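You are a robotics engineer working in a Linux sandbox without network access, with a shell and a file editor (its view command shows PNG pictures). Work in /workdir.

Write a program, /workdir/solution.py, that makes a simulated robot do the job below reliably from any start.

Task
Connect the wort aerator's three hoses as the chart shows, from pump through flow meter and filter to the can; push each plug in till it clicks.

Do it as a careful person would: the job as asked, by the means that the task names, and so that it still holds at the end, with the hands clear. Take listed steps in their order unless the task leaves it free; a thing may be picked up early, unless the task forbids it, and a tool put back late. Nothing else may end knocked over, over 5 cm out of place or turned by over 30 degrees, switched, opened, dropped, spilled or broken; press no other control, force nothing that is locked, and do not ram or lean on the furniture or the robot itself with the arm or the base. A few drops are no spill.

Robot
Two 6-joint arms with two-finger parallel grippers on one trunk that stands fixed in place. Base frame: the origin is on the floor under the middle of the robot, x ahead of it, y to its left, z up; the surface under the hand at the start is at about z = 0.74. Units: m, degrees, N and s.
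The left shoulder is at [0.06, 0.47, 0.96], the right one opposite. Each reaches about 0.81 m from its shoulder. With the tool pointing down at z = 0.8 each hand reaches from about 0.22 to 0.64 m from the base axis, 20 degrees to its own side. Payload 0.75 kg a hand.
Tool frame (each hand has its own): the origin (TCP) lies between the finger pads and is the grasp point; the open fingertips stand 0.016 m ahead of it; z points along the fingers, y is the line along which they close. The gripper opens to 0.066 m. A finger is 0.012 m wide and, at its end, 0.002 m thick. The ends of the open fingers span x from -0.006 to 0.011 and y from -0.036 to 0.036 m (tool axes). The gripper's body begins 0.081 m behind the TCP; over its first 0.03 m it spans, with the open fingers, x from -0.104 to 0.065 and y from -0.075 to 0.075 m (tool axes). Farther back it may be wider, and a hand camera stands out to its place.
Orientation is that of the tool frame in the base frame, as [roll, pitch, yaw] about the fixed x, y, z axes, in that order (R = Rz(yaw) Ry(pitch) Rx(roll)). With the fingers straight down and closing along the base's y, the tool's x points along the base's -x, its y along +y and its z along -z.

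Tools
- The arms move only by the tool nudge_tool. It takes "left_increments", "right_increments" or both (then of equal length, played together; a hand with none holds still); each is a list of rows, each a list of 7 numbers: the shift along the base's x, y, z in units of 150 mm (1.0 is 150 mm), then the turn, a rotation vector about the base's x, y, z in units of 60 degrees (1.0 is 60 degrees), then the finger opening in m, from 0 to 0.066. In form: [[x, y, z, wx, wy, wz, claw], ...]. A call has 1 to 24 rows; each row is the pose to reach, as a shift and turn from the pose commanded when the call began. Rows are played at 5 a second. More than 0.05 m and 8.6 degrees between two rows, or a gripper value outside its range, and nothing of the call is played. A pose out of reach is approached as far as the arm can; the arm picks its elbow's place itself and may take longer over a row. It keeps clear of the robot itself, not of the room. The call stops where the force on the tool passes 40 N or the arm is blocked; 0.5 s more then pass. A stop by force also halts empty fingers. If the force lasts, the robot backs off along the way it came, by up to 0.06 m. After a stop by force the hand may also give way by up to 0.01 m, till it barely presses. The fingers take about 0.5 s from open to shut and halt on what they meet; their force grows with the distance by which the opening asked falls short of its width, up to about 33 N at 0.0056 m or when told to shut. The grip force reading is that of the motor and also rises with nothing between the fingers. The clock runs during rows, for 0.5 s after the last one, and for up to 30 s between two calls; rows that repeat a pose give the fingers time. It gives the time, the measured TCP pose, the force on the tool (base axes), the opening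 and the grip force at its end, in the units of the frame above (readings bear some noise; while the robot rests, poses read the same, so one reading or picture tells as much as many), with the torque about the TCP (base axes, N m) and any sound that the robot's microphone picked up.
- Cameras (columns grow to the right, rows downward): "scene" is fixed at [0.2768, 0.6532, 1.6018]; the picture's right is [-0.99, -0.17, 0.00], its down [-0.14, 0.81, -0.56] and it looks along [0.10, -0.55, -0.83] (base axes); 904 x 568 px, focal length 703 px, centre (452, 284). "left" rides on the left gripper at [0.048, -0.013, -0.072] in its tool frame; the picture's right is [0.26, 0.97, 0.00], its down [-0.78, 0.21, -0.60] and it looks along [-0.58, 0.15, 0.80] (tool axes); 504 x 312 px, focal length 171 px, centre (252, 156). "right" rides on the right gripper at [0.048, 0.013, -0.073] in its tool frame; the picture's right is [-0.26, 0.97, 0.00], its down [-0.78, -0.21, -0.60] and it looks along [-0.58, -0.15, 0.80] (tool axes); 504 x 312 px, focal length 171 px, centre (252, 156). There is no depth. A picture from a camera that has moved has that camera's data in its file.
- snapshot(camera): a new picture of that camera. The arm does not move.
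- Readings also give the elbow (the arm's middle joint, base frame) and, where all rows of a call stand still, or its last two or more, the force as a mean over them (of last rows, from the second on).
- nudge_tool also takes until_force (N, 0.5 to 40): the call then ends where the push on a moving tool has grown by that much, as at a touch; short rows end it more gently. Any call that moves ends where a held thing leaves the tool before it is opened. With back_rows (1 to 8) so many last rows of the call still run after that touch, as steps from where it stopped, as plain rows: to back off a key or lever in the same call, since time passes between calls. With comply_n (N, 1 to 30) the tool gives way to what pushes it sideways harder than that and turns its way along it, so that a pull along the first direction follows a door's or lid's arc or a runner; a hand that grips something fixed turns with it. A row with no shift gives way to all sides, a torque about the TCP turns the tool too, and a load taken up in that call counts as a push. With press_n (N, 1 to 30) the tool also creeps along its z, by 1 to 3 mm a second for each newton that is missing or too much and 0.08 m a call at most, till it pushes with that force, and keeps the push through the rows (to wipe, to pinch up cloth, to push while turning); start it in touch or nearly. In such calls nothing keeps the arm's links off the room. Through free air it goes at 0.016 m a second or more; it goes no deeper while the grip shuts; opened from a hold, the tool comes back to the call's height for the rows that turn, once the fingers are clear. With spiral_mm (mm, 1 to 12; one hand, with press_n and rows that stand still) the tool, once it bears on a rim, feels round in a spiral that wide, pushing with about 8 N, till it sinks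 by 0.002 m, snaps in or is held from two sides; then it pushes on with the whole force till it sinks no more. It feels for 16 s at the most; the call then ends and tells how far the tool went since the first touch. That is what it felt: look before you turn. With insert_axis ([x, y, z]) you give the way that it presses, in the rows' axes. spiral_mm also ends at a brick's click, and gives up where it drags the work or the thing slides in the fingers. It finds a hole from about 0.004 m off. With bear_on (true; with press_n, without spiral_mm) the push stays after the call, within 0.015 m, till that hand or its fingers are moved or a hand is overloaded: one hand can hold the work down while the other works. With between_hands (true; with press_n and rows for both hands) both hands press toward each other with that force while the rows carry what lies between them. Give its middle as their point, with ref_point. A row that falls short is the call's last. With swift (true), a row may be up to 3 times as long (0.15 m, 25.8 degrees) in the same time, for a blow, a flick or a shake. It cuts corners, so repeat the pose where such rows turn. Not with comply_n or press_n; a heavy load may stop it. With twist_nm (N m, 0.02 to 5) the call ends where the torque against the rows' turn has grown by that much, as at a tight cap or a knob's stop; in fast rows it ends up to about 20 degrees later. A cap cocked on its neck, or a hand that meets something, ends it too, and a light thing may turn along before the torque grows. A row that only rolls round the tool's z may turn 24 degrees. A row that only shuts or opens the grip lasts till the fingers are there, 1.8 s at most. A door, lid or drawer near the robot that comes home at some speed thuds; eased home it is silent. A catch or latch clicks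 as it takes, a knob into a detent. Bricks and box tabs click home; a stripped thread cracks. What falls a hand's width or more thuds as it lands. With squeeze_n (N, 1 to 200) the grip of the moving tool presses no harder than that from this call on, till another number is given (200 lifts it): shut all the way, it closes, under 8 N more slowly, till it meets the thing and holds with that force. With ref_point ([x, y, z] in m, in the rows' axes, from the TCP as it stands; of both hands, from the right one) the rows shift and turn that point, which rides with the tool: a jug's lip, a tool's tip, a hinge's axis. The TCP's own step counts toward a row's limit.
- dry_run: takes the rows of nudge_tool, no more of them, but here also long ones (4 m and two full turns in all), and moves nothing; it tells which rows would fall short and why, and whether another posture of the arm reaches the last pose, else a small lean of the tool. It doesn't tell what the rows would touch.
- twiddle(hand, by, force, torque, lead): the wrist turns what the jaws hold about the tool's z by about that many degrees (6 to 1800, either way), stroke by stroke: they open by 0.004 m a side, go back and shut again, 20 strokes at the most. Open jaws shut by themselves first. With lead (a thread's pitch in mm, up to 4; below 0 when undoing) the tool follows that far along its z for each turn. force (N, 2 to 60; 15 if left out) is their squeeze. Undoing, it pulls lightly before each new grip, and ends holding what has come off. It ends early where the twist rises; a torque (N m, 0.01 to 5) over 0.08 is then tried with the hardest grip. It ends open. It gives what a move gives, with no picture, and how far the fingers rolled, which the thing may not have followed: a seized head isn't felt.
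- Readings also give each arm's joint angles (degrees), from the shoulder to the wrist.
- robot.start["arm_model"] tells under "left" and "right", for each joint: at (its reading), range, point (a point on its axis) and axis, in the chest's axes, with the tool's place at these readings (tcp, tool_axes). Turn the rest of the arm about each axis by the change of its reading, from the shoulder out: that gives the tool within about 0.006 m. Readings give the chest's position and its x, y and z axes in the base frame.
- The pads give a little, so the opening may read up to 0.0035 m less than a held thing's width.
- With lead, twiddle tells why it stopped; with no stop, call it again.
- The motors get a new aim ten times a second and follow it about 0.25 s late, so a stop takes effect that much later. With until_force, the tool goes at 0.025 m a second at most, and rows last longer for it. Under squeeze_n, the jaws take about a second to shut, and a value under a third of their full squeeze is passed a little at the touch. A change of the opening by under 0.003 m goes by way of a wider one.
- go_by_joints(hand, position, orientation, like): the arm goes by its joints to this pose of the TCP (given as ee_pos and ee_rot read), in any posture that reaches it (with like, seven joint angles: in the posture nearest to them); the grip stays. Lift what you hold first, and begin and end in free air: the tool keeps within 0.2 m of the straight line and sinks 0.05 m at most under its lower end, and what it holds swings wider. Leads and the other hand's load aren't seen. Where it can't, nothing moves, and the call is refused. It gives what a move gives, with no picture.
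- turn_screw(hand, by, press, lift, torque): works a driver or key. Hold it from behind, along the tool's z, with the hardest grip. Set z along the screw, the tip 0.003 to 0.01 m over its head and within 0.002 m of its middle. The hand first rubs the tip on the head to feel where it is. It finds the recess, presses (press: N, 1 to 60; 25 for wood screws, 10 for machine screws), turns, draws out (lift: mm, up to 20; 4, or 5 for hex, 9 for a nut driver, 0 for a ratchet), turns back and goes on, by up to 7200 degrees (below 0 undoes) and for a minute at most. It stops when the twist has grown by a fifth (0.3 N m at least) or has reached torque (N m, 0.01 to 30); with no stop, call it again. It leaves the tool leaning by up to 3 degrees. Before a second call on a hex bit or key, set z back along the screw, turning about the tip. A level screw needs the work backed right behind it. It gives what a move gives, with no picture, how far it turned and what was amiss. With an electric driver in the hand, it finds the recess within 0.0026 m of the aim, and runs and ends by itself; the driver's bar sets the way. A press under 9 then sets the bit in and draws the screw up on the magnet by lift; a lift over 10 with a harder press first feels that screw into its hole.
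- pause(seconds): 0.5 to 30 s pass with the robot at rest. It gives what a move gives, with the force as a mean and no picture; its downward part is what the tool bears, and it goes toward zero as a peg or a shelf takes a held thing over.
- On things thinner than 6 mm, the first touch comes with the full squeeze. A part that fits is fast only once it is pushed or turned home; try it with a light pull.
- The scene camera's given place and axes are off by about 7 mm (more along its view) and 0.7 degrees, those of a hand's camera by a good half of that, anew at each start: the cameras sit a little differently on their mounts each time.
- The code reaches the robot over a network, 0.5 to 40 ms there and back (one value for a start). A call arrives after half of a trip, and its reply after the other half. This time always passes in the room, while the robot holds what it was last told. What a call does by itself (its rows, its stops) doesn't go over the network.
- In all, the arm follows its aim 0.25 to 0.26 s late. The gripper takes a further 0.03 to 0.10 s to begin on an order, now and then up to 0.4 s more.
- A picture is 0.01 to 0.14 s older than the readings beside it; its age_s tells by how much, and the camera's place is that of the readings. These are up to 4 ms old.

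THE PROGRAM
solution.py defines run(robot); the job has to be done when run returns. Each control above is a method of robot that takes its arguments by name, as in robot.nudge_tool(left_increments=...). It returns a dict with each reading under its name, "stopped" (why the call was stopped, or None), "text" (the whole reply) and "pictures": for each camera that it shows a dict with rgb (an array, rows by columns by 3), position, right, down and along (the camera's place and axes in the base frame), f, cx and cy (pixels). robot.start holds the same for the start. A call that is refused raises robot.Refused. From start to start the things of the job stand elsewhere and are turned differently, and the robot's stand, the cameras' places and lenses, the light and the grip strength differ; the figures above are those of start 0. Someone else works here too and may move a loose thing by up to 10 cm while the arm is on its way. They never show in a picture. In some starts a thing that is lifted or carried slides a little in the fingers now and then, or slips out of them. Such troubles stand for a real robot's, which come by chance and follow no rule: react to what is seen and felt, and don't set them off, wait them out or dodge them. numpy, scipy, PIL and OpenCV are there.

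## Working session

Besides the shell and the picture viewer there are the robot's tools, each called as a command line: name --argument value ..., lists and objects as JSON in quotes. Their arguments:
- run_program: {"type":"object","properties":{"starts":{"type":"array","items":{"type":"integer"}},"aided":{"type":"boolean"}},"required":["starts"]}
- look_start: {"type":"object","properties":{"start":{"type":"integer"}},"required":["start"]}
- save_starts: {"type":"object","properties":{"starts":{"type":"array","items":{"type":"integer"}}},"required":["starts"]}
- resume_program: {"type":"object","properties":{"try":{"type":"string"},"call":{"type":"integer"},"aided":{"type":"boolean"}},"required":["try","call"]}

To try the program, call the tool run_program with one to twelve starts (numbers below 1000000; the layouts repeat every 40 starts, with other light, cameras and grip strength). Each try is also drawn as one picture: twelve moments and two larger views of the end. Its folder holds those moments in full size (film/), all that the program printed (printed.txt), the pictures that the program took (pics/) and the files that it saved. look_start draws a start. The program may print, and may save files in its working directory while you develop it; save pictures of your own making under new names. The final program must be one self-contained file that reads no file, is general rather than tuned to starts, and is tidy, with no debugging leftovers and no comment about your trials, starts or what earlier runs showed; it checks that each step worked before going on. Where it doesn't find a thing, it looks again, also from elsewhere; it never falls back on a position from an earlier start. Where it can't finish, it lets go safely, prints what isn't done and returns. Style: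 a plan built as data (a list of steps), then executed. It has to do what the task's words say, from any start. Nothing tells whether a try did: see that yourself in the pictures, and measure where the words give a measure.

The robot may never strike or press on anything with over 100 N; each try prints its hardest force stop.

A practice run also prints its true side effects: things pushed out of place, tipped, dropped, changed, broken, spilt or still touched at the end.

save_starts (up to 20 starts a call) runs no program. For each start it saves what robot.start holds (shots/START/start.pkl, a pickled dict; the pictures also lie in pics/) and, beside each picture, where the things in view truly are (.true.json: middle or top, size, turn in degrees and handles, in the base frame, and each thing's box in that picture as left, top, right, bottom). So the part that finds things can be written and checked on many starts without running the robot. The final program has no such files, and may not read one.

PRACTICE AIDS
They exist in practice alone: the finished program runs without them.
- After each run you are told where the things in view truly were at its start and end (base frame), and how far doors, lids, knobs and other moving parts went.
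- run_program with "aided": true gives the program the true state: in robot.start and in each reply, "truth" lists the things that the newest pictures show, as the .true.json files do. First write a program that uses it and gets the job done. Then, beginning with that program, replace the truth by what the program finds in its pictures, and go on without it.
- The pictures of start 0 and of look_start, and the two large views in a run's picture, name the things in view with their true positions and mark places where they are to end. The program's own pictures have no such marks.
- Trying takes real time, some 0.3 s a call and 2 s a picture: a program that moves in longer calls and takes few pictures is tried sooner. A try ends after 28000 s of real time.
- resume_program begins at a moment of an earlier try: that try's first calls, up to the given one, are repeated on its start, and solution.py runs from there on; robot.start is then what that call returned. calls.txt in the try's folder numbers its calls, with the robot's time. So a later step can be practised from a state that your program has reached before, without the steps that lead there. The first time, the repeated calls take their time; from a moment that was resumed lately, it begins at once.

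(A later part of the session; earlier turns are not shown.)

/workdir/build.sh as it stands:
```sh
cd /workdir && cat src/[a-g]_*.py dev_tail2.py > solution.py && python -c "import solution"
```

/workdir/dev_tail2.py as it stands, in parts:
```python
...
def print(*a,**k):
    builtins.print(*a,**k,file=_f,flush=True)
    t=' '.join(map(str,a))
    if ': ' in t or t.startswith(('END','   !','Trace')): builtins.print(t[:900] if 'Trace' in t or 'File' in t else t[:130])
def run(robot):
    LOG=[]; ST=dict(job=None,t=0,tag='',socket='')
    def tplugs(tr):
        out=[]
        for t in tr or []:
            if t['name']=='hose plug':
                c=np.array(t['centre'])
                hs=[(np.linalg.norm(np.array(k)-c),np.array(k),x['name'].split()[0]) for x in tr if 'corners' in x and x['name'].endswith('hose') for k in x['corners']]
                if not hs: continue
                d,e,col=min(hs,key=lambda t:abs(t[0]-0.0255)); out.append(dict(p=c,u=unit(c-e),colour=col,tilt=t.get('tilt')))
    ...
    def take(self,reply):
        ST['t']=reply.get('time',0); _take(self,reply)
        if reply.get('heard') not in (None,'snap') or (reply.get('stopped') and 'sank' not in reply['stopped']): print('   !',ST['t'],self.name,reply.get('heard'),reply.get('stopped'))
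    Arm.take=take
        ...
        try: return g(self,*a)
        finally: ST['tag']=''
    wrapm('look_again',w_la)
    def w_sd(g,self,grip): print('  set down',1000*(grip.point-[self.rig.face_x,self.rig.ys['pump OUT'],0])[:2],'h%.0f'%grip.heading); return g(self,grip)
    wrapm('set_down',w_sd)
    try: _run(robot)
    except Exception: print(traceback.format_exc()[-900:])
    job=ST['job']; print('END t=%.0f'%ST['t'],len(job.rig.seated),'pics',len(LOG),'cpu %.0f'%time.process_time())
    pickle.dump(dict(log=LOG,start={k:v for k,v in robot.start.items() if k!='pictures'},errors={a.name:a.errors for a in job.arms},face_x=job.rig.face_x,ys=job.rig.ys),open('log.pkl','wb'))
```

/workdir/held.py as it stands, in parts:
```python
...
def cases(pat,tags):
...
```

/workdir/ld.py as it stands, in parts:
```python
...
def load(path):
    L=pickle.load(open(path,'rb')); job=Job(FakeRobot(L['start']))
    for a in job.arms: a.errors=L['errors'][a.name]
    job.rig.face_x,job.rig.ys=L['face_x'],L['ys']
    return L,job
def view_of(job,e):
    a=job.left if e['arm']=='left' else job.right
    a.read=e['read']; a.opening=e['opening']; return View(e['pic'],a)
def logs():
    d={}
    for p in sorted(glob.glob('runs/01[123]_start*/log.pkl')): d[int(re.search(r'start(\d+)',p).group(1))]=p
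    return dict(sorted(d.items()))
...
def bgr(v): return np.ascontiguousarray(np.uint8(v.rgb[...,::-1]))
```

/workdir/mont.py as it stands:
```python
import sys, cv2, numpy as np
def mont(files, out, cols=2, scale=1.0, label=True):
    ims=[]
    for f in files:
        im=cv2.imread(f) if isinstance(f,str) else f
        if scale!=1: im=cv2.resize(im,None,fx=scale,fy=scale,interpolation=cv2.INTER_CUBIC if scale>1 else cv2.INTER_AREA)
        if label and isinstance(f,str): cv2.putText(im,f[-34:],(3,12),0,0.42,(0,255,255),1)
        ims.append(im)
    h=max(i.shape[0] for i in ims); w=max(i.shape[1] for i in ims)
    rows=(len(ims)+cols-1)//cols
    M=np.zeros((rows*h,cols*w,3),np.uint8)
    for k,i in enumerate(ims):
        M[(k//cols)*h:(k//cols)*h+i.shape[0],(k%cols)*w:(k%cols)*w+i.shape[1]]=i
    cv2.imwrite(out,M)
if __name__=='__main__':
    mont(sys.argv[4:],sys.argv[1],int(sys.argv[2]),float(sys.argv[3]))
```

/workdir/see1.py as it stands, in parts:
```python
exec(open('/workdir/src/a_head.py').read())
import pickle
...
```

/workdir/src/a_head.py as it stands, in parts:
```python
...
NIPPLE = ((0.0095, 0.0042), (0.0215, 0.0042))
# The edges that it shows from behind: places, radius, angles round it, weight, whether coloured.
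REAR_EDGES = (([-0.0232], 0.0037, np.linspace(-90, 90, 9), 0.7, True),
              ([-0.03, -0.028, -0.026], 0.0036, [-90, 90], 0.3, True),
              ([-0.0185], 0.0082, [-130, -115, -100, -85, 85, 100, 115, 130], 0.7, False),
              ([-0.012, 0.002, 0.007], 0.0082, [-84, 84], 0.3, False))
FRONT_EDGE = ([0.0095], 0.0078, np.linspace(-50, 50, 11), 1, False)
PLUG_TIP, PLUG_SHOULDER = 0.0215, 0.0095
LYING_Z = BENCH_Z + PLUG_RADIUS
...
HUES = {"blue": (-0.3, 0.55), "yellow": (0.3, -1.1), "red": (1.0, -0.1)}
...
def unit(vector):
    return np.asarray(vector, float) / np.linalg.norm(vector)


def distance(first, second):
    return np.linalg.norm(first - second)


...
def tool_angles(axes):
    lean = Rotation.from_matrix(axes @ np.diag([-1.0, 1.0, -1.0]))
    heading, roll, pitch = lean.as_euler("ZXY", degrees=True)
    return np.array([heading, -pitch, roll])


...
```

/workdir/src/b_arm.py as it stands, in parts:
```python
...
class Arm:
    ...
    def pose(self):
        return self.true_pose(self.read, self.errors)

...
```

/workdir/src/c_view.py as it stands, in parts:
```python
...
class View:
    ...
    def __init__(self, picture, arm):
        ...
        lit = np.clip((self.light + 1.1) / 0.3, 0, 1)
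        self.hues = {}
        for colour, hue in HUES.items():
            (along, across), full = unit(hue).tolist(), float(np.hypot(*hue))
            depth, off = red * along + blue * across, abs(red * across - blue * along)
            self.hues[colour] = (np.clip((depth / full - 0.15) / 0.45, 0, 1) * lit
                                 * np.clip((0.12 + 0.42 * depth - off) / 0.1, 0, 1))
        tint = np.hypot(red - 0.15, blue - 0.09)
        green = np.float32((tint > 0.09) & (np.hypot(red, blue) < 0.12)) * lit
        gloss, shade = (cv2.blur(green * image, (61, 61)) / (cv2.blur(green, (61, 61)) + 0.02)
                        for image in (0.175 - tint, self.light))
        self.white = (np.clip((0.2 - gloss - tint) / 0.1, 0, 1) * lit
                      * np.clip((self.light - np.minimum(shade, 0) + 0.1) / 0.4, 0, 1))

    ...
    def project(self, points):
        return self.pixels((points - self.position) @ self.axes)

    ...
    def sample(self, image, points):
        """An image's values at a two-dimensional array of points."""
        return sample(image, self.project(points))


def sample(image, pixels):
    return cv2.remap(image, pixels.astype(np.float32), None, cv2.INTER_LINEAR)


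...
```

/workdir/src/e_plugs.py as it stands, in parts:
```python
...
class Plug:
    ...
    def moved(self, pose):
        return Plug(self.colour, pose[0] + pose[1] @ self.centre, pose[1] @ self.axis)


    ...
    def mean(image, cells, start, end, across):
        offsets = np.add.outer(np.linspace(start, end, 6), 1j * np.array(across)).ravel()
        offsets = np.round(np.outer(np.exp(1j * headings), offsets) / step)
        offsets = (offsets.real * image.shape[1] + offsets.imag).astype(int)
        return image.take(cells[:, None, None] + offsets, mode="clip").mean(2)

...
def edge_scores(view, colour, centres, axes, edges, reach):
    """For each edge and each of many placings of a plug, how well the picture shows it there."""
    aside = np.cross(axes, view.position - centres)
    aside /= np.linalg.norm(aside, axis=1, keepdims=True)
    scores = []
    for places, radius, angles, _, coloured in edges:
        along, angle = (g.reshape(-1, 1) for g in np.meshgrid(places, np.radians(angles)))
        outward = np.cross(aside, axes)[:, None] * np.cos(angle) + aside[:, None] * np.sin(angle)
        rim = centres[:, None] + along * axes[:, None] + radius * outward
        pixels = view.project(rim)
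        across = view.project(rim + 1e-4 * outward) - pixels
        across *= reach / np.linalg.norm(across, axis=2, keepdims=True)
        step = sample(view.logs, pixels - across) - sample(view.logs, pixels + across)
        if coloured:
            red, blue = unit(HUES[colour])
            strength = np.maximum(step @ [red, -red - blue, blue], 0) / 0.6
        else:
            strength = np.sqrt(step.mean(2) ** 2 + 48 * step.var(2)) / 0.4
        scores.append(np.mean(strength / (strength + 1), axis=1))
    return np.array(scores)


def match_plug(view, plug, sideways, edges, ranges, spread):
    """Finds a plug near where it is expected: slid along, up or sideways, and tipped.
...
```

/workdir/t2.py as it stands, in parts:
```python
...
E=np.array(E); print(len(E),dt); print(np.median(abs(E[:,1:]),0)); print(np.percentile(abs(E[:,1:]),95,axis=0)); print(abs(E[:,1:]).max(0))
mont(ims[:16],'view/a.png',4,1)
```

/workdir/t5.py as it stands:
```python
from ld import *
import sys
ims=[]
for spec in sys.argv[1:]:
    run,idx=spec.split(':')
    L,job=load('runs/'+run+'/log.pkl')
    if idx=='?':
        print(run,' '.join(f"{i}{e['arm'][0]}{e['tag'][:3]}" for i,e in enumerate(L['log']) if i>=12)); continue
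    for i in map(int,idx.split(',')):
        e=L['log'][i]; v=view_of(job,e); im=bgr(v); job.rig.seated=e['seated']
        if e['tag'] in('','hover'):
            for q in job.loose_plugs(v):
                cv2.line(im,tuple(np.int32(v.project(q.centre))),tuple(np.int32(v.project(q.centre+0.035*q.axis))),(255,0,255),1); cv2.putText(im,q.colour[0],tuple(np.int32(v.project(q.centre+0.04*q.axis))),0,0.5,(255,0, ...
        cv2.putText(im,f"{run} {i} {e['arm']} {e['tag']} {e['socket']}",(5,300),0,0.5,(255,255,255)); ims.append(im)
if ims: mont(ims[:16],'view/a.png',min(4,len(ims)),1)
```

```bash
cd /workdir && cut -c1-200 runs/024_start14/dev.txt | head -60; echo; cut -c1-200 runs/024_start9/dev.txt | head -22; python t5.py '024_start14:?' '024_start9:?'
```

```text
pump OUT blue t=51
  take t=68 left r8 [ -65.2 -130.7] h92 t32 r-6 o33 off [-1.7 -2.   2.2] w 14.6
  held [ 1.1 -0.5  4.7] pitch 11.0 [38 39 41 36 62]
  before  t=81 model [-18.1   0.3   0.3] true [-20.   1.  -5.] tilt 79 head 2 
   f1.5 [-10.8  -1.   -3.5]   f3 [-10.6  -1.7  -3.7]  held [-3.1 -0.  -2.4] pitch -10.2 [40 38 47 40 36]
  before  t=93 model [-21.7  -1.3  -1.2] true [-20.  -1.  -3.] tilt 90 head 2 
   f1.5 [-13.4  -0.1  -2.3]   f3 [-13.2  -0.3  -2.6]  held [ 1.5 -0.5  4.9] pitch 12.5 [38 38 43 31 62]
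  before  t=105 model [-19.   -0.9   2.8] true [-19.  -1.  -4.] tilt 77 head 0 
   f1.5 [-11.8  -1.   -2.9]   f3 [-11.6  -1.1  -3.2]  held [-3.1 -0.  -4.5] pitch -13.1 [40 37 48 40 34]
  before  t=118 model [-18.6   0.9  -1.5] true [-17.   1.  -3.] tilt 91 head 0 
   f1.5 [-13.9  -1.7  -2.2]   f3 [-14.   -2.   -2.4]  held [ 0.9 -0.3  5.4] pitch 12.9 [38 37 43 28 62]
  before  t=129 model [-20.    1.7   0.5] true [-19.   2.  -7.] tilt 77 head 0 
   f1.5 [-12.9  -1.4  -1.5]   f3 [-12.7  -1.5  -1.7]  held [-1.7 -0.3 -4.8] pitch -11.7 [40 38 48 39 34]
  before  t=141 model [-21.1  -2.4  -0.5] true [-20.  -2.  -2.] tilt 90 head 0 
   f1.5 [-13.4  -2.   -2. ]   f3 [-13.3  -1.7  -2. ]  held [ 1.3 -0.5  5.7] pitch 15.2 [38 35 42 29 63]
  before  t=153 model [-21.2   1.3   2.3] true [-22.   2.  -6.] tilt 74 head 0 
   f1.5 [-10.6   0.9  -2.7]   f3 [-6.5  2.2 -4.4]   f4.5 [-0.6  8.1 -2.1]  pushed  t=158 model [-0.6  9.7  0.4] true [-1. 11. -8.] tilt 73 head 0 []
  gap -3.1 [ 0  0 10 41]
  gap -8.1 [ 0  0 27 43]
  gap 11.0 [ 1  3 39 47]
plug into pump OUT: no plug shows in the socket
  take t=184 left r8 [-14.8  30.4] h26 t32 r-6 o26 off [2.4 1.1 2.9] w 14.7
  held [-0.7 -0.5  8.2] pitch 11.6 [39 32 35 37 60]
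  before  t=196 model [-18.4  -0.3  -0.2] true [-20.   0.  -7.] tilt 74 head 0 
   f1.5 [-9.4  0.5 -2.2]   f3 [-8.7  0.7 -2.7]   f4.5 [-4.9  3.9 -3.4]   f6 [ 0.2  8.3 -3. ]  pushed  t=203 model [ 0.2  8.4 -3. ] true [ -1.   8. -10.] tilt 75 head -2 []
  gap -4.0 [ 1  0 10 31]
  gap -8.1 [ 0  1 28 42]
  gap 10.4 [ 1  2 36 47]
plug into pump OUT: no plug shows in the socket
  take t=229 left r8 [-14.7  30.4] h24 t32 r0 o26 off [ 2.1 -2.   3. ] w 14.7
  held [-0.  -0.3  6.1] pitch 4.9 [39 34 42 32 59]
  before  t=240 model [-20.9   0.   -0.2] true [-21.   0.  -5.] tilt 80 head 0 
   f1.5 [-12.3  -0.7  -2.6]   f3 [-12.4  -1.6  -2.7]  held [-0.1 -0.9  7.4] pitch 16.0 [38 31 42 25 60]
  before  t=253 model [-19.1   0.5   1.2] true [-21.   0. -11.] tilt 64 head -3 
   f1.5 [-0.7  3.   1.3]   f3 [ 0.1  0.9 -2.1]   f4.5 [ 3.7  1.6 -4.9]   f6 [ 4.6  2.5 -5.1]   f7.5 [ 5.4  3.1 -5.1]  pushed  t=261 model [ 5.4  3.  -3.6] true [  4.   4. -16.] tilt 64 head -2 []
  gap 3.0 [ 0  1 31 32]
  gap 5.6 [ 0  0 32 35]
  gap 10.3 [ 2  1 39 47]
plug into pump OUT: no plug shows in the socket
  shift: t=275 pump OUT [-3.1 25.1] h30 True
  take t=289 left r3 [-36.7   3.8] h17 t10 r0 o24 off [1.  2.3 3.2] w 3.4
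  set down [-105.4    1.6] h12
   ! 310.9 left None stopped in row 1 (left hand): the force on the tool passed its limit at 40 N (the readings are from after the stop); the commanded pose is now the measured one
  take t=312 left r8 [-62.8  19.9] h31 t32 r0 o30 off [ 0.1 -1.1  2.9] w 14.4
  held [ 1.3 -0.7  7.3] pitch 14.4 [38 36 43 29 62]
  before  t=322 model [-21.6   0.7  -0.6] true [-22.   1.  -7.] tilt 76 head 0 
   f1.5 [-9.9  0.9 -2.9]   f3 [-5.9  2.7 -3.9]   f4.5 [-0.7  5.2 -4.9]  pushed  t=327 model [-0.6  5.3 -4.9] true [ -1.   5. -12.] tilt 76 head -2 []
  gap 13.6 [ 0  0 33 16]
  gap 16.7 [ 0  0 31 14]
  gap 10.9 [ 1  2 41 45]
plug into pump OUT: no plug shows in the socket
  shift: t=341 pump OUT [-13.2  24.5] h31 True
  take t=354 left r3 [-62.3  -9.6] h36 t10 r0 o24 off [ 0.6 -0.1  3. ] w 3.4
  set down [-122.2   70.9] h30
  take t=378 left r8 [-72.1 107.9] h43 t32 r0 o30 off [ 2.  -1.1  2.7] w 14.4
  held [ 0.6 -0.9  7.8] pitch 15.1 [39 36 44 29 62]
  before  t=389 model [-21.6  -0.2  -0.6] true [-22.   0.  -8.] tilt 75 head 0 
   f1.5 [-8.3 -0.2 -2.6]   f3 [-3.9  1.8 -3.4]   f4.5 [-0.7  3.3 -4.1]   f6 [-0.2  3.  -4.4]   f7.5 [-0.   2.3 -4.5]  pushed  t=397 model [-0.1  2.3 -4.5] true [ -1.   3. -12.] tilt 74 head -2 []
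  gap 3.0 [ 0  0 30 39]
  gap 4.3 [ 0  1 31 37]

pump OUT red t=51
  take t=68 left r8 [-71.1  10.7] h93 t32 r0 o30 off [2.1 0.1 0.9] w 14.5
  held [ 0.5 -0.9  3.1] pitch 6.7 [47 48 47 36 57]
  before  t=80 model [-21.    0.2  -0.1] true [-20.   1.  -3.] tilt 83 head 2 
   f1.5 [-12.8  -0.9  -2.5]   f3 [-12.8  -1.   -2.8]  held [-1.   0.7 -2.4] pitch -7.6 [48 48 55 38 35]
  before  t=92 model [-21.3  -0.4   0.8] true [-20.  -1.   0.] tilt 91 head 0 
   f1.5 [-13.4  -1.1  -2.8]   f3 [-13.2  -1.3  -2.9]  held [ 0.5 -0.  -0.3] pitch 1.0 [46 47 48 37 62]
  before  t=104 model [-22.1   0.9  -2.1] true [-21.   1.  -2.] tilt 90 head 0 
   f1.5 [-12.8  -0.5  -2.4]   f3 [-12.7  -0.7  -2.3]  held [ 0.3 -0.6  2.1] pitch 4.9 [47 49 48 40 52]
  before  t=116 model [-18.7   2.5   1.5] true [-18.   3.  -1.] tilt 85 head 0 
   f1.5 [-12.7  -0.9  -2.6]   f3 [-12.7  -0.9  -2.7]  held [-0.8 -1.6  6. ] pitch 11.0 [47 46 46 29 55]
  before  t=129 model [-16.4  -2.3  -0.3] true [-15.  -1.  -9.] tilt 74 head 2 
   f1.5 [-5.5  0.8 -1.7]   f3 [-1.9  1.9 -2.5]   f4.5 [-1.5  1.8 -2.9]   f6 [-1.5  1.5 -3. ]   f7.5 [-1.4  1.3 -3.1]  pushed  t=137 model [-1.5 -0.8 -4.2] true [ -1.   1. -12.] tilt 73 head 2 []
  gap 8.3 [ 0  0 34 31]
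  gap 9.6 [ 1  0 30 29]
  gap 13.9 [ 6  2 35 42]
plug into pump OUT: no plug shows in the socket
  take t=162 left r8 [-16.3  16.7] h24 t32 r0 o26 off [ 1.2 -1.5  0.9] w 14.7
  held [ 2.6 -1.1  3.8] pitch 6.9 [47 46 51 34 55]
  before  t=174 model [-18.7   0.7  -0.4] true [-17.   1.  -5.] tilt 82 head 0 
   f1.5 [-13.7  -0.4  -2.6]   f3 [-13.4  -0.9  -2.3]  held [-0.6  1.  -3.9] pitch -8.2 [47 47 55 38 37]
  before  t=186 model [-21.6  -1.5  -0.1] true [-20.  -2.  -1.] tilt 90 head -2 
024_start14 12l 13r 14l 15lhov 16lgat 17lbef 18lgat 19lbef 20lgat 21lbef 22lgat 23lbef 24lgat 25lbef 26lgat 27lbef 28lgat 29lbef 30lpus 31lgap 32lgap 33lgap 34l 35lhov 36lgat 37lbef 38lpus 39lgap 40lgap 41lgap 42l 43lhov 44lgat 45lbef 46lgat 47lbef 48lpus 49lgap 50lgap 51lgap 52l 53l 54lhov 55lgat 56lbef 57lpus 58lgap 59lgap 60lgap 61l 62l 63lhov 64lgat 65lbef 66lpus 67lgap 68lgap 69lgap 70l 71l 72lhov 73lgat 74lbef 75lgat 76lbef 77lgat 78lbef 79lgat 80lbef 81lpus 82lgap 83r 84rhov 85rgat 86rbef 87rpus 88rgap 89r 90rhov 91rgat 92rbef 93rpus 94rgap 95l 96l 97lhov 98lgat 99lbef 100lpus 101lgap 102l 103lhov 104lgat 105lbef 106lpus 107lgap 108r 109rhov 110rgat 111rbef 112rpus 113rgap 114lgap 115rgap 116rgap 117lgap 118lgap 119rgap
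024_start9 12l 13r 14l 15lhov 16lgat 17lbef 18lgat 19lbef 20lgat 21lbef 22lgat 23lbef 24lgat 25lbef 26lpus 27lgap 28lgap 29lgap 30l 31lhov 32lgat 33lbef 34lgat 35lbef 36lpus 37lgap 38r 39rhov 40rgat 41rbef 42rpus 43rgap 44r 45rhov 46rgat 47rbef 48rpus 49rgap 50l 51lhov 52lgat 53lbef 54lpus 55lgap 56l 57lhov 58lgat 59lbef 60lpus 61lgap 62r 63rhov 64r 65rhov 66rgat 67rbef 68rpus 69rgap 70lgap 71rgap 72rgap 73lgap 74lgap 75rgap
```

```bash
cd /workdir && cat > t13.py <<'E'
from ld import *
import sys
ims=[]
for spec in sys.argv[1:]:
    run,idx=spec.split(':'); L,job=load('runs/'+run+'/log.pkl')
    for i in map(int,idx.split(',')):
        e=L['log'][i]; v=view_of(job,e); m=Plug(*e['held']).moved(v.hand)
        im=bgr(v); ctr=v.project(m.centre); z=3; im=cv2.resize(cv2.getRectSubPix(im,(120,120),tuple(ctr)),None,fx=z,fy=z,interpolation=cv2.INTER_CUBIC)
        tw=unit(np.cross(m.axis,np.cross(v.position-m.centre,m.axis))); sd=np.cross(m.axis,tw)
        for al,r,an,*_ in (*REAR_EDGES,FRONT_EDGE):
            for a,b in product(al,np.radians(an)):
                q=(v.project(m.centre+a*m.axis+r*(np.cos(b)*tw+np.sin(b)*sd))-ctr+60)*z-.5; cv2.circle(im,tuple(np.int32(q)),1,(0,255,255),-1)
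        cv2.putText(im,f'{run} {i} {e["socket"]}',(2,350),0,0.45,(255,255,255)); ims.append(im)
mont(ims,'view/a.png',4,1)
E
python t13.py 024_start14:16,18,85,98 024_start9:16,20,52,58
```

```text
(no output)
```

View /workdir/view/a.png

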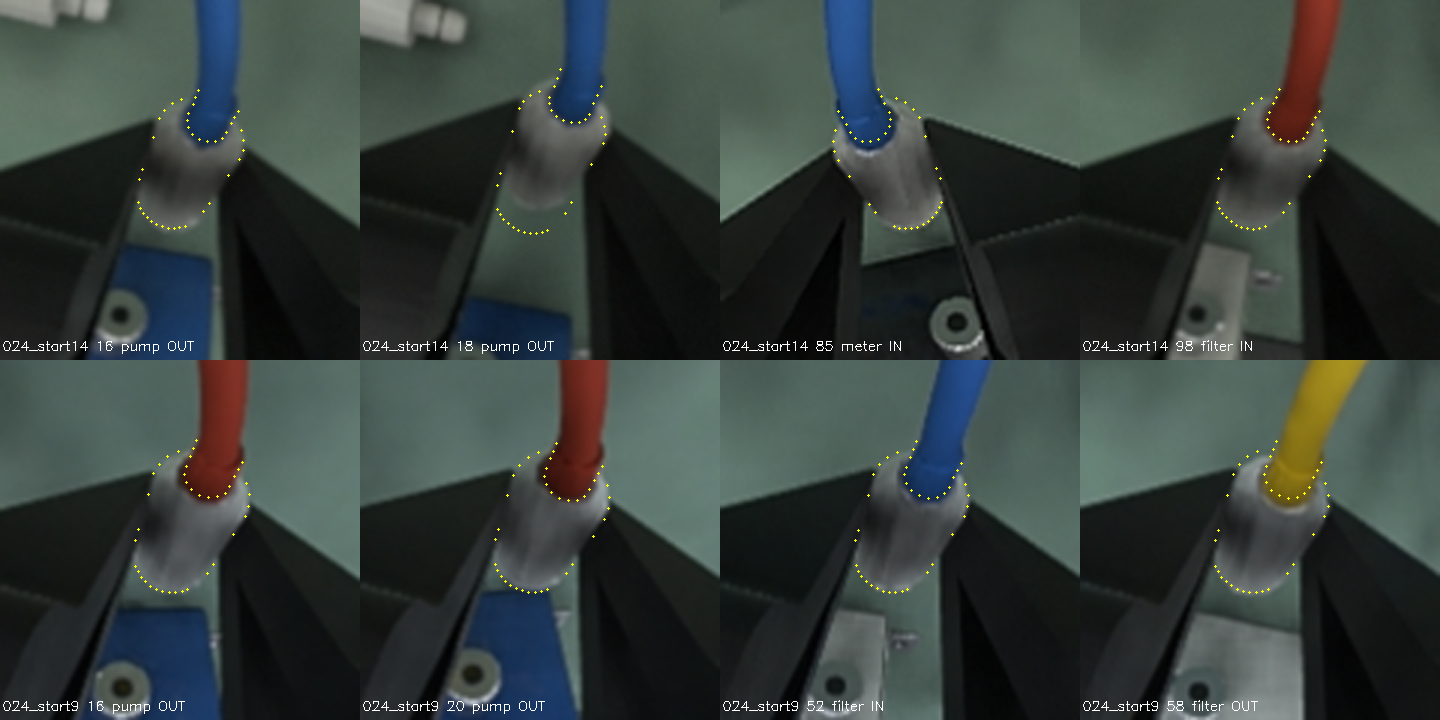

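```bash
cd /workdir && python - <<'E'
s=open('src/c_view.py').read()
s=s.replace("""        green = np.float32(""","""        self.tint = np.minimum(tint + 1 - lit, 0.16)
        green = np.float32(""")
open('src/c_view.py','w').write(s)
s=open('src/a_head.py').read()
old=s[s.index("# The edges that it shows"):s.index("PLUG_TIP, PLUG_SHOULDER")]
new='''# The edges that it shows from behind: places, radius, angles round it, weight, what lies inside.
REAR_EDGES = (([-0.0232], 0.0037, np.linspace(-90, 90, 9), 0.7, "hose"),
              ([-0.03, -0.028, -0.026], 0.0036, [-90, 90], 0.3, "hose"),
              ([-0.0185], 0.0082, [-130, -115, -100, -85, 85, 100, 115, 130], 0.7, "any"),
              ([-0.012, 0.002, 0.007], 0.0082, [-84, 84], 0.3, "any"))
FRONT_EDGE = ([0.0095], 0.0078, np.linspace(-50, 50, 11), 1, "white")
'''
s=s.replace(old,new); open('src/a_head.py','w').write(s)
s=open('src/e_plugs.py').read()
old=s[s.index("        step = sample(view.logs"):s.index("        scores.append(np.mean(strength")]
new='''        image = view.tint if inside == "white" else view.logs
        step = sample(image, pixels - across) - sample(image, pixels + across)
        if inside == "white":
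            strength = np.maximum(-step, 0) / 0.06
        elif inside == "hose":
            red, blue = unit(HUES[colour])
            strength = np.maximum(step @ [red, -red - blue, blue], 0) / 0.6
        else:
            strength = np.sqrt(step.mean(2) ** 2 + 48 * step.var(2)) / 0.4
'''
s=s.replace(old,new).replace("angles, _, coloured in edges","angles, _, inside in edges"); open('src/e_plugs.py','w').write(s)
E
cat > t9.py <<'E'
from ld import *
from held import cases
import sys,time
def robust(E): E=np.array(E); return '\n'.join(str(x.round(2)) for x in (np.median(E,0),1.48*np.median(abs(E-np.median(E,0)),0),np.percentile(E,3,axis=0),np.percentile(E,97,axis=0)))
C=[x for pat in sys.argv[1:] for x in cases('runs/'+pat,['gate']) if distance(x[3].moved(x[2].hand).centre,x[4])<0.012]
F=FRONT_EDGE; R=REAR_EDGES
variants={'base':(*R,F),'r8.2':(*R,(F[0],0.0082,*F[2:])),'rearwhite':(*R[:2],(*R[2][:4],'white'),R[3],F),'both':(*R,(*F[:3],0.7,'white'),(*F[:3],0.4,'any'))}
for name,edges in variants.items():
  for spread in ((0.003,0.001,0.0004,0.06),):
    E=[]
    for p,i,v,h,c,u,tilt in C:
        m=h.moved(v.hand)
        g,sc=match_plug(v,m,v.hand[1][:,1],edges,((0.009,0.006,0,0.42),(13,21,1,33)),spread)
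        pit=lambda a:np.degrees(np.arcsin(a[2])); tip=c+0.0215*np.array([1,u[1],np.sin(np.radians(tilt-90))])
        E.append([*1000*(g.centre+0.0215*g.axis-tip),pit(g.axis)-(tilt-90),*sc])
        if abs(E[-1][2])>2.5: print('  ',p[:-8],i,np.round(E[-1],2),'prior',np.round(1000*(m.centre+0.0215*m.axis-tip),1))
    print(name,len(E)); print(robust(E))
E
python t9.py '02[01]*' '024*'
```

```text
base 96
[-0.27  0.37 -0.38 -0.47  0.45  0.46  0.48  0.42  0.62]
[1.17 0.88 0.78 0.8  0.07 0.07 0.05 0.06 0.06]
[-2.55 -0.94 -1.53 -2.14  0.38  0.38  0.39  0.36  0.25]
[1.89 3.37 0.73 0.78 0.56 0.54 0.56 0.52 0.7 ]
   02 48 [ 1.83  1.46 -2.87 -1.69  0.49  0.48  0.48  0.41  0.61] prior [-0.5  0.8 -0.2]
r8.2 96
[-0.38  0.39 -1.02 -1.29  0.45  0.46  0.48  0.42  0.61]
[1.11 0.89 0.65 0.82 0.07 0.07 0.05 0.06 0.07]
[-2.85 -1.02 -2.21 -2.66  0.38  0.38  0.39  0.36  0.27]
[ 1.68  3.4   0.16 -0.06  0.56  0.54  0.56  0.52  0.7 ]
rearwhite 96
[-0.06  0.4  -0.47 -0.46  0.45  0.45  0.57  0.43  0.62]
[1.25 0.87 0.74 0.79 0.07 0.07 0.04 0.06 0.06]
[-2.74 -0.96 -1.69 -2.13  0.38  0.38  0.41  0.36  0.25]
[1.82 3.5  0.72 1.01 0.56 0.55 0.63 0.53 0.7 ]
both 96
[-0.32  0.37 -0.41 -0.56  0.45  0.46  0.48  0.43  0.62  0.45]
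[1.16 0.87 0.77 0.76 0.07 0.07 0.06 0.06 0.05 0.14]
[-3.01 -0.96 -1.52 -2.    0.39  0.38  0.39  0.36  0.25  0.23]
[1.74 3.21 0.81 0.85 0.56 0.54 0.56 0.52 0.7  0.76]
```

```bash
cd /workdir && sed -i 's/FRONT_EDGE = (\[0.0095\], 0.0078/FRONT_EDGE = ([0.0095], 0.0076/' src/a_head.py && head -5 runs/024_start10/calls.txt | cut -c1-300; grep -n -B1 -A1 '   !' runs/024_start{1,6,10,14}/dev.txt | cut -c1-150; grep -h "take t" runs/024*/dev.txt | awk '{print $NF}' | sort -n | tr '\n' ' '
```

```text
1 2.6 s nudge_tool
2 4.9 s nudge_tool
3 4.9 s snapshot
4 7.8 s nudge_tool
5 10.3 s nudge_tool
runs/024_start1/dev.txt-22-filter IN yellow t=179
runs/024_start1/dev.txt:23:   ! 197.2 left None stopped in row 1 (left hand): the force on the tool passed its limit at 40 N (the readings are from af
runs/024_start1/dev.txt-24-  take t=199 left r8 [-173.5   44.1] h98 t32 r0 o30 off [-0.  -0.7  1.8] w 14.5
--
runs/024_start6/dev.txt-42-  set down [ -95.5 -140.6] h61
runs/024_start6/dev.txt:43:   ! 367.8 left None stopped in row 1 (left hand): the force on the tool passed its limit at 40 N (the readings are from af
runs/024_start6/dev.txt-44-  take t=369 left r8 [-54.9 -70.5] h61 t32 r0 o30 off [-0.3  0.2  1. ] w 14.4
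--
runs/024_start10/dev.txt-19-meter OUT blue t=159
runs/024_start10/dev.txt:20:   ! 176.9 right None stopped in row 1 (right hand): the force on the tool passed its limit at 40 N (the readings are from
runs/024_start10/dev.txt-21-  take t=178 right r8 [-138.7 -551.7] h-100 t32 r0 o30 off [-1.7  0.   0.4] w 14.6
--
runs/024_start10/dev.txt-28-  shift: t=211 filter IN [-101.1  -22.5] h93 True
runs/024_start10/dev.txt:29:   ! 220.5 left None stopped in row 1 (left hand): the force on the tool passed its limit at 40 N (the readings are from a
runs/024_start10/dev.txt-30-  take t=222 left r3 [-96.4 -82. ] h85 t10 r0 o24 off [-3.2 -1.3  2.1] w 3.7
--
runs/024_start10/dev.txt-45-can AIR yellow t=316
runs/024_start10/dev.txt:46:   ! 334.0 right None stopped in row 1 (right hand): the force on the tool passed its limit at 40 N (the readings are from
runs/024_start10/dev.txt-47-  take t=335 right r8 [-222.8 -575.9] h-93 t32 r-12 o36 off [ 5.3 -0.2  0.6] w 14.6
--
runs/024_start14/dev.txt-42-  set down [-105.4    1.6] h12
runs/024_start14/dev.txt:43:   ! 310.9 left None stopped in row 1 (left hand): the force on the tool passed its limit at 40 N (the readings are from a
runs/024_start14/dev.txt-44-  take t=312 left r8 [-62.8  19.9] h31 t32 r0 o30 off [ 0.1 -1.1  2.9] w 14.4
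--
runs/024_start14/dev.txt-63-  shift: t=412 pump OUT [-8.5 23.3] h12 True
runs/024_start14/dev.txt:64:   ! 426.2 left None stopped in row 1 (left hand): the force on the tool passed its limit at 40 N (the readings are from a
runs/024_start14/dev.txt-65-  take t=428 left r3 [-86.   4.] h17 t10 r0 o24 off [-0.3  2.2  3.2] w 4.3
runs/024_start14/dev.txt-66-  set down [-149.9   97.4] h5
runs/024_start14/dev.txt:67:   ! 434.0 left None stopped in row 1 (left hand): the force on the tool passed its limit at 40 N (the readings are from a
runs/024_start14/dev.txt:68:   ! 451.1 left None stopped in row 1 (left hand): the force on the tool passed its limit at 40 N (the readings are from a
runs/024_start14/dev.txt-69-  take t=453 left r8 [-74.7 117.6] h17 t32 r0 o30 off [ 1.  -0.9  2.8] w 14.5
3.4 3.4 3.7 3.8 4.2 4.3 4.6 14.3 14.4 14.4 14.4 14.4 14.4 14.4 14.4 14.4 14.4 14.5 14.5 14.5 14.5 14.5 14.5 14.5 14.5 14.6 14.6 14.6 14.6 14.6 14.6 14.6 14.6 14.7 14.7 14.7 14.7 14.7 14.7 14.7 14.7 14.7 14.7 14.8 14.8 15.0 24.4 39.6 
```

```bash
cd /workdir && python - <<'E'
s=open('dev_tail2.py').read()
s=s.replace("        ST['t']=reply.get('time',0); _take(self,reply)\n","        ST['t']=reply.get('time',0); _take(self,reply); CALLS.append(dict(t=ST['t'],arm=self.name,F=reply.get(self.name+'_contact_force'),w=self.width,o=getattr(self,'opening',0),pose=self.pose,sent=getattr(self,'sent',None),read=self.read,stopped=reply.get('stopped'),heard=reply.get('heard'),load=getattr(self,'load',None) and self.load.pose()))\n")
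s=s.replace("    LOG=[]; ST","    LOG=[]; CALLS=[]; ST").replace("dict(log=LOG,","dict(log=LOG,calls=CALLS,")
s=s.replace("self.name,reply.get('heard'),reply.get('stopped'))","self.name,reply.get('heard'),(reply.get('stopped') or '').replace('the force on the tool passed its limit','force').split(' (the read')[0].split('; the comm')[0],'o%.0f'%(1000*self.opening))")
open('dev_tail2.py','w').write(s)
E
sh build.sh
```

```text
(no output)
```

run_program --starts '[2,5,8,11,12,13]' --aided true

```text
start 2: the program ran to its end; ended at 348 s after 227 calls; force stops 0; side effects: none; picture: runs/025_start2/film.png
truly, at the start (base frame, m): yellow hose middle [0.414, 0.05, 0.744]; hose plug middle [0.396, 0.312, 0.748], turned -174.0 degrees; hose plug middle [0.455, -0.208, 0.748], turned 7.0 degrees; red hose middle [0.364, -0.002, 0.744]; hose plug middle [0.359, 0.259, 0.748], turned -177.0 degrees; hose plug middle [0.39, -0.263, 0.748], turned 4.0 degrees; blue hose middle [0.277, 0.041, 0.744]; hose plug middle [0.307, 0.301, 0.748], turned 175.0 degrees; hose plug middle [0.27, -0.22, 0.748], turned -4.0 degrees
truly, at the end (base frame, m): yellow hose middle [0.396, 0.105, 0.763]; hose plug middle [0.506, 0.27, 0.79], turned 87.0 degrees; hose plug middle [0.506, -0.06, 0.79], turned -92.0 degrees; red hose middle [0.382, -0.004, 0.762]; hose plug middle [0.506, 0.125, 0.79], turned -86.0 degrees; hose plug middle [0.506, -0.13, 0.79], turned 90.0 degrees; blue hose middle [0.398, -0.116, 0.769]; hose plug middle [0.506, 0.055, 0.79], turned 75.0 degrees; hose plug middle [0.506, -0.29, 0.79], turned -93.0 degrees
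END t=348 6 pics 56 cpu 30

start 5: the program ran to its end; ended at 424 s after 272 calls; force stops 3, the hardest at 40 N; side effects: none; picture: runs/025_start5/film.png
truly, at the start (base frame, m): yellow hose middle [0.27, 0.187, 0.745]; hose plug middle [0.292, 0.448, 0.748], turned -2.0 degrees; hose plug middle [0.268, -0.074, 0.748], turned -175.0 degrees; red hose middle [0.385, 0.219, 0.744]; hose plug middle [0.409, 0.48, 0.748], turned 176.0 degrees; hose plug middle [0.383, -0.043, 0.748], turned -2.0 degrees; blue hose middle [0.271, 0.068, 0.744]; hose plug middle [0.223, 0.324, 0.748], turned -168.0 degrees; hose plug middle [0.344, -0.182, 0.748], turned 11.0 degrees; hose chart middle [0.719, 0.131, 0.898], turned -103.0 degrees
truly, at the end (base frame, m): yellow hose middle [0.352, -0.003, 0.768]; hose plug middle [0.456, 0.155, 0.79], turned 82.0 degrees; hose plug middle [0.456, -0.19, 0.79], turned -89.0 degrees; red hose middle [0.346, 0.206, 0.761]; hose plug middle [0.456, 0.37, 0.79], turned 90.0 degrees; hose plug middle [0.456, 0.04, 0.789], turned 110.0 degrees; blue hose middle [0.345, 0.061, 0.764]; hose plug middle [0.456, 0.225, 0.79], turned 54.0 degrees; hose plug middle [0.456, -0.03, 0.79], turned 93.0 degrees
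   ! 71.1 left None stopped in row 1 (left hand): force at 40 N o0
  shift: t=196 filter IN [-246.   -32.2] h89 True
   ! 211.4 left None stopped in row 1 (left hand): force at 40 N o0
   ! 279.5 left None stopped in row 1 (left hand): force at 40 N o0
  shift: t=316 can AIR [-250.4 -423.4] h-137 True
END t=424 6 pics 58 cpu 35

start 8: the program ran to its end; ended at 376 s after 239 calls; force stops 0; side effects: none; picture: runs/025_start8/film.png
truly, at the start (base frame, m): yellow hose middle [0.353, 0.115, 0.744]; hose plug middle [0.377, 0.376, 0.748], turned 176.0 degrees; hose plug middle [0.351, -0.147, 0.748], turned -2.0 degrees; red hose middle [0.52, 0.057, 0.744]; hose plug middle [0.535, 0.319, 0.748], turned 179.0 degrees; hose plug middle [0.528, -0.204, 0.748], turned 0.0 degrees; blue hose middle [0.439, 0.01, 0.744]; hose plug middle [0.446, 0.271, 0.748], turned -180.0 degrees; hose plug middle [0.454, -0.252, 0.748], turned 1.0 degrees
truly, at the end (base frame, m): yellow hose middle [0.448, -0.065, 0.769]; hose plug middle [0.556, 0.105, 0.79], turned 87.0 degrees; hose plug middle [0.556, -0.24, 0.79], turned -88.0 degrees; red hose middle [0.444, 0.157, 0.765]; hose plug middle [0.556, 0.32, 0.79], turned 89.0 degrees; hose plug middle [0.555, -0.01, 0.789], turned 120.0 degrees; blue hose middle [0.432, 0.044, 0.76]; hose plug middle [0.556, 0.175, 0.79], turned -30.0 degrees; hose plug middle [0.556, -0.08, 0.79], turned 98.0 degrees
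  shift: t=194 filter IN [-118.1  -48. ] h99 True
END t=376 6 pics 57 cpu 34

start 11: the program ran to its end; ended at 534 s after 334 calls; force stops 3, the hardest at 40 N; side effects: none; picture: runs/025_start11/film.png
truly, at the start (base frame, m): yellow hose middle [0.398, 0.137, 0.745]; hose plug middle [0.369, 0.395, 0.748], turned 9.0 degrees; hose plug middle [0.46, -0.115, 0.748], turned -170.0 degrees; red hose middle [0.408, -0.021, 0.744]; hose plug middle [0.48, 0.23, 0.748], turned 169.0 degrees; hose plug middle [0.357, -0.278, 0.748], turned -9.0 degrees; blue hose middle [0.368, -0.077, 0.746]; hose plug middle [0.409, 0.166, 0.748], turned -41.0 degrees; hose plug middle [0.414, -0.328, 0.748], turned 2.0 degrees
truly, at the end (base frame, m): yellow hose middle [0.393, 0.033, 0.763]; hose plug middle [0.505, 0.125, 0.79], turned -92.0 degrees; hose plug middle [0.506, -0.13, 0.79], turned 89.0 degrees; red hose middle [0.398, 0.092, 0.762]; hose plug middle [0.506, 0.27, 0.79], turned 89.0 degrees; hose plug middle [0.506, -0.06, 0.79], turned -97.0 degrees; blue hose middle [0.401, -0.116, 0.765]; hose plug middle [0.506, 0.055, 0.79], turned -90.0 degrees; hose plug middle [0.506, -0.29, 0.79], turned -90.0 degrees
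  shift: t=104 meter IN [-151.2 -457.6] h-97 True
  shift: t=135 meter IN [-158.8 -418.9] h-77 True
   ! 263.3 left None stopped in row 1 (left hand): force at 40 N o0
  shift: t=294 filter OUT [-143.5  -66.4] h80 True
  shift: t=321 filter OUT [-140.3  -61.6] h81 True
   ! 333.1 left None stopped in row 1 (left hand): force at 40 N o0
  shift: t=348 filter OUT [-130.1  -69.3] h78 True
  shift: t=373 filter OUT [-143.2 -112. ] h56 True
  shift: t=396 filter OUT [-148.  -148.1] h-20 True
   ! 406.9 left None stopped in row 1 (left hand): force at 40 N o0
END t=534 6 pics 63 cpu 56

start 12: the program ran to its end; ended at 388 s after 241 calls; force stops 1, the hardest at 40 N; side effects: none; picture: runs/025_start12/film.png
truly, at the start (base frame, m): yellow hose middle [0.463, 0.118, 0.746]; hose plug middle [0.435, 0.378, 0.748], turned -177.0 degrees; hose plug middle [0.502, -0.14, 0.748], turned -2.0 degrees; red hose middle [0.361, 0.17, 0.744]; hose plug middle [0.35, 0.431, 0.748], turned -176.0 degrees; hose plug middle [0.395, -0.09, 0.748], turned 6.0 degrees; blue hose middle [0.47, -0.043, 0.744]; hose plug middle [0.481, 0.216, 0.748], turned -174.0 degrees; hose plug middle [0.488, -0.302, 0.748], turned 2.0 degrees
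truly, at the end (base frame, m): yellow hose middle [0.443, 0.156, 0.765]; hose plug middle [0.555, 0.32, 0.79], turned 89.0 degrees; hose plug middle [0.556, -0.01, 0.79], turned -118.0 degrees; red hose middle [0.448, -0.065, 0.769]; hose plug middle [0.556, 0.105, 0.79], turned 91.0 degrees; hose plug middle [0.556, -0.24, 0.79], turned -96.0 degrees; blue hose middle [0.433, 0.044, 0.76]; hose plug middle [0.556, 0.175, 0.79], turned -86.0 degrees; hose plug middle [0.556, -0.08, 0.79], turned 103.0 degrees
   ! 250.5 left None stopped in row 1 (left hand): force at 40 N o0
  shift: t=285 can AIR [-169.3 -404.9] h-99 True
END t=388 6 pics 57 cpu 34

start 13: the program ran to its end; ended at 365 s after 234 calls; force stops 2, the hardest at 40 N; side effects: none; picture: runs/025_start13/film.png
truly, at the start (base frame, m): yellow hose middle [0.323, 0.091, 0.744]; hose plug middle [0.351, 0.351, 0.748], turned 176.0 degrees; hose plug middle [0.318, -0.171, 0.748], turned -3.0 degrees; red hose middle [0.493, 0.003, 0.744]; hose plug middle [0.446, 0.26, 0.748], turned -168.0 degrees; hose plug middle [0.563, -0.25, 0.748], turned 14.0 degrees; blue hose middle [0.378, -0.003, 0.744]; hose plug middle [0.397, 0.258, 0.748], turned 178.0 degrees; hose plug middle [0.381, -0.265, 0.748], turned -1.0 degrees
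truly, at the end (base frame, m): yellow hose middle [0.447, -0.166, 0.767]; hose plug middle [0.556, 0.005, 0.79], turned -81.0 degrees; hose plug middle [0.555, -0.34, 0.79], turned 106.0 degrees; red hose middle [0.446, 0.056, 0.762]; hose plug middle [0.556, 0.22, 0.79], turned 90.0 degrees; hose plug middle [0.556, -0.11, 0.79], turned -90.0 degrees; blue hose middle [0.432, -0.053, 0.762]; hose plug middle [0.556, 0.075, 0.79], turned -77.0 degrees; hose plug middle [0.556, -0.18, 0.79], turned 91.0 degrees; funnel lid middle [0.405, 0.65, 0.752], turned -90.0 degrees
   ! 247.1 left None stopped in row 1 (left hand): force at 40 N o0
   ! 300.9 right None stopped in row 1 (right hand): force at 40 N o0
END t=365 6 pics 60 cpu 32
```

```bash
cd /workdir && cat > t14.py <<'E'
from ld import *
import sys
np.set_printoptions(precision=0,suppress=True)
rows=[]
for p in sorted(glob.glob('runs/'+sys.argv[1]+'/log.pkl')):
    C=pickle.load(open(p,'rb'))['calls']
    for a,b in zip(C,C[1:]):
        if a['arm']==b['arm'] and a['o']>0 and b['o']==0 and b['load']:
            ang=tool_angles(b['pose'][1]); rows.append((bool(b['stopped']),np.linalg.norm(a['F']),f"{p[5:-8]} t{b['t']:.0f} {b['arm'][0]} ang{ang} before F{np.array(a['F'])} after F{np.array(b['F'])} w{1000*b['w']:.1f} z {1000*(a['pose'][0]-a['load'][0])[2]:.1f} -> {1000*(b['pose'][0]-a['load'][0])[2]:.1f} x {a['pose'][0][0]:.2f}"))
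rows.sort()
for r in rows[:-9:3]+rows[-9:]: print(r[0],r[2])
E
python t14.py '025*'; python - <<'E'
import json,glob,collections
seen=collections.defaultdict(set)
for f in glob.glob('/workdir/shots/*/pics/*.true.json')+glob.glob('/workdir/shots/*/*.true.json'):
    d=json.load(open(f)); d=d if isinstance(d,list) else d.get('things',d)
    for t in d:
        if 'hose' not in t['name']: seen[f.split('/')[3]].add((t['name'],tuple(t.get('centre') or t.get('top')),tuple(t.get('size',()))))
for k in sorted(seen,key=int): print(k,seen[k])
E
```

```text
False 025_start11 t119 r ang[-91.   9.   0.] before F[-2. -2.  2.] after F[-5. -8.  3.] w4.4 z 4.0 -> 3.5 x 0.38
False 025_start5 t360 r ang[-99.  32.   0.] before F[0. 2. 8.] after F[ 0.  2. 11.] w14.4 z 0.6 -> 0.3 x 0.27
False 025_start12 t164 r ang[-89.  32.   0.] before F[-7. -3.  7.] after F[-7. -3.  9.] w14.5 z 1.6 -> 1.3 x 0.50
False 025_start11 t175 r ang[-68.  32.   0.] before F[-6. -9.  7.] after F[-4. -3.  8.] w14.6 z 0.3 -> 0.3 x 0.40
False 025_start8 t161 r ang[-89.  32.   0.] before F[-9. -6.  9.] after F[-7. -6.  9.] w14.5 z 0.5 -> 0.9 x 0.45
False 025_start2 t71 l ang[96. 32.  0.] before F[-7.  3. 13.] after F[-8.  2. 15.] w14.6 z 1.2 -> 1.1 x 0.39
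False 025_start12 t120 r ang[-66.  31.  13.] before F[-12. -12.   6.] after F[-6. -5.  5.] w14.3 z 3.3 -> 2.4 x 0.50
False 025_start8 t270 l ang[87. 33.  0.] before F[-7.  1. 16.] after F[-10.   2.  20.] w14.6 z 2.1 -> 1.5 x 0.37
False 025_start12 t324 r ang[-70.  32.   0.] before F[-10. -10.  12.] after F[-6. -5.  9.] w14.2 z 1.4 -> 1.3 x 0.40
False 025_start12 t76 l ang[93. 32.  0.] before F[-10.   4.  15.] after F[-11.   4.  15.] w14.6 z 1.7 -> 1.6 x 0.44
False 025_start11 t383 l ang[15. 10.  0.] before F[-5. 10. 18.] after F[-7. 12. 20.] w3.5 z 4.6 -> 4.6 x 0.30
False 025_start11 t359 l ang[23. 10.  0.] before F[-3.  1. 23.] after F[-8. 11. 27.] w3.1 z 4.3 -> 4.0 x 0.31
False 025_start11 t220 r ang[-75.  33.  13.] before F[-15. -17.  20.] after F[-10. -11.  15.] w14.5 z 1.9 -> 0.6 x 0.44
True 025_start13 t301 r ang[-57.  32.  -0.] before F[-7. -7. 14.] after F[-1. -1.  0.] w22.3 z 2.3 -> 2.3 x 0.31
True 025_start5 t71 l ang[79. 33.  0.] before F[-11.   0.  17.] after F[-2. -0.  2.] w26.8 z 0.9 -> 1.2 x 0.40
True 025_start12 t250 l ang[95. 33.  0.] before F[-7. -1. 22.] after F[-2. -0.  3.] w14.5 z 2.0 -> 2.1 x 0.36
True 025_start13 t247 l ang[87. 33. -0.] before F[-8.  4. 21.] after F[ 4. -5.  3.] w19.4 z 1.5 -> 1.9 x 0.34
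True 025_start11 t263 l ang[89. 33.  1.] before F[-8.  3. 23.] after F[-3.  1.  4.] w14.6 z 3.3 -> 3.6 x 0.36
True 025_start11 t407 l ang[-15.  10.  -0.] before F[-9. 11. 22.] after F[-1.  1.  3.] w3.4 z 4.3 -> 4.6 x 0.31
True 025_start11 t333 l ang[15. 10.  0.] before F[-10.  17.  19.] after F[-1.  2.  2.] w11.1 z 4.4 -> 4.3 x 0.31
True 025_start5 t280 l ang[90. 33.  0.] before F[-10.   1.  30.] after F[ 1. -2.  6.] w14.6 z 0.7 -> 1.2 x 0.29
True 025_start5 t211 l ang[104.  28.  24.] before F[ 6. -0. 35.] after F[-1. -1.  2.] w14.4 z 5.3 -> 1.8 x 0.23
```

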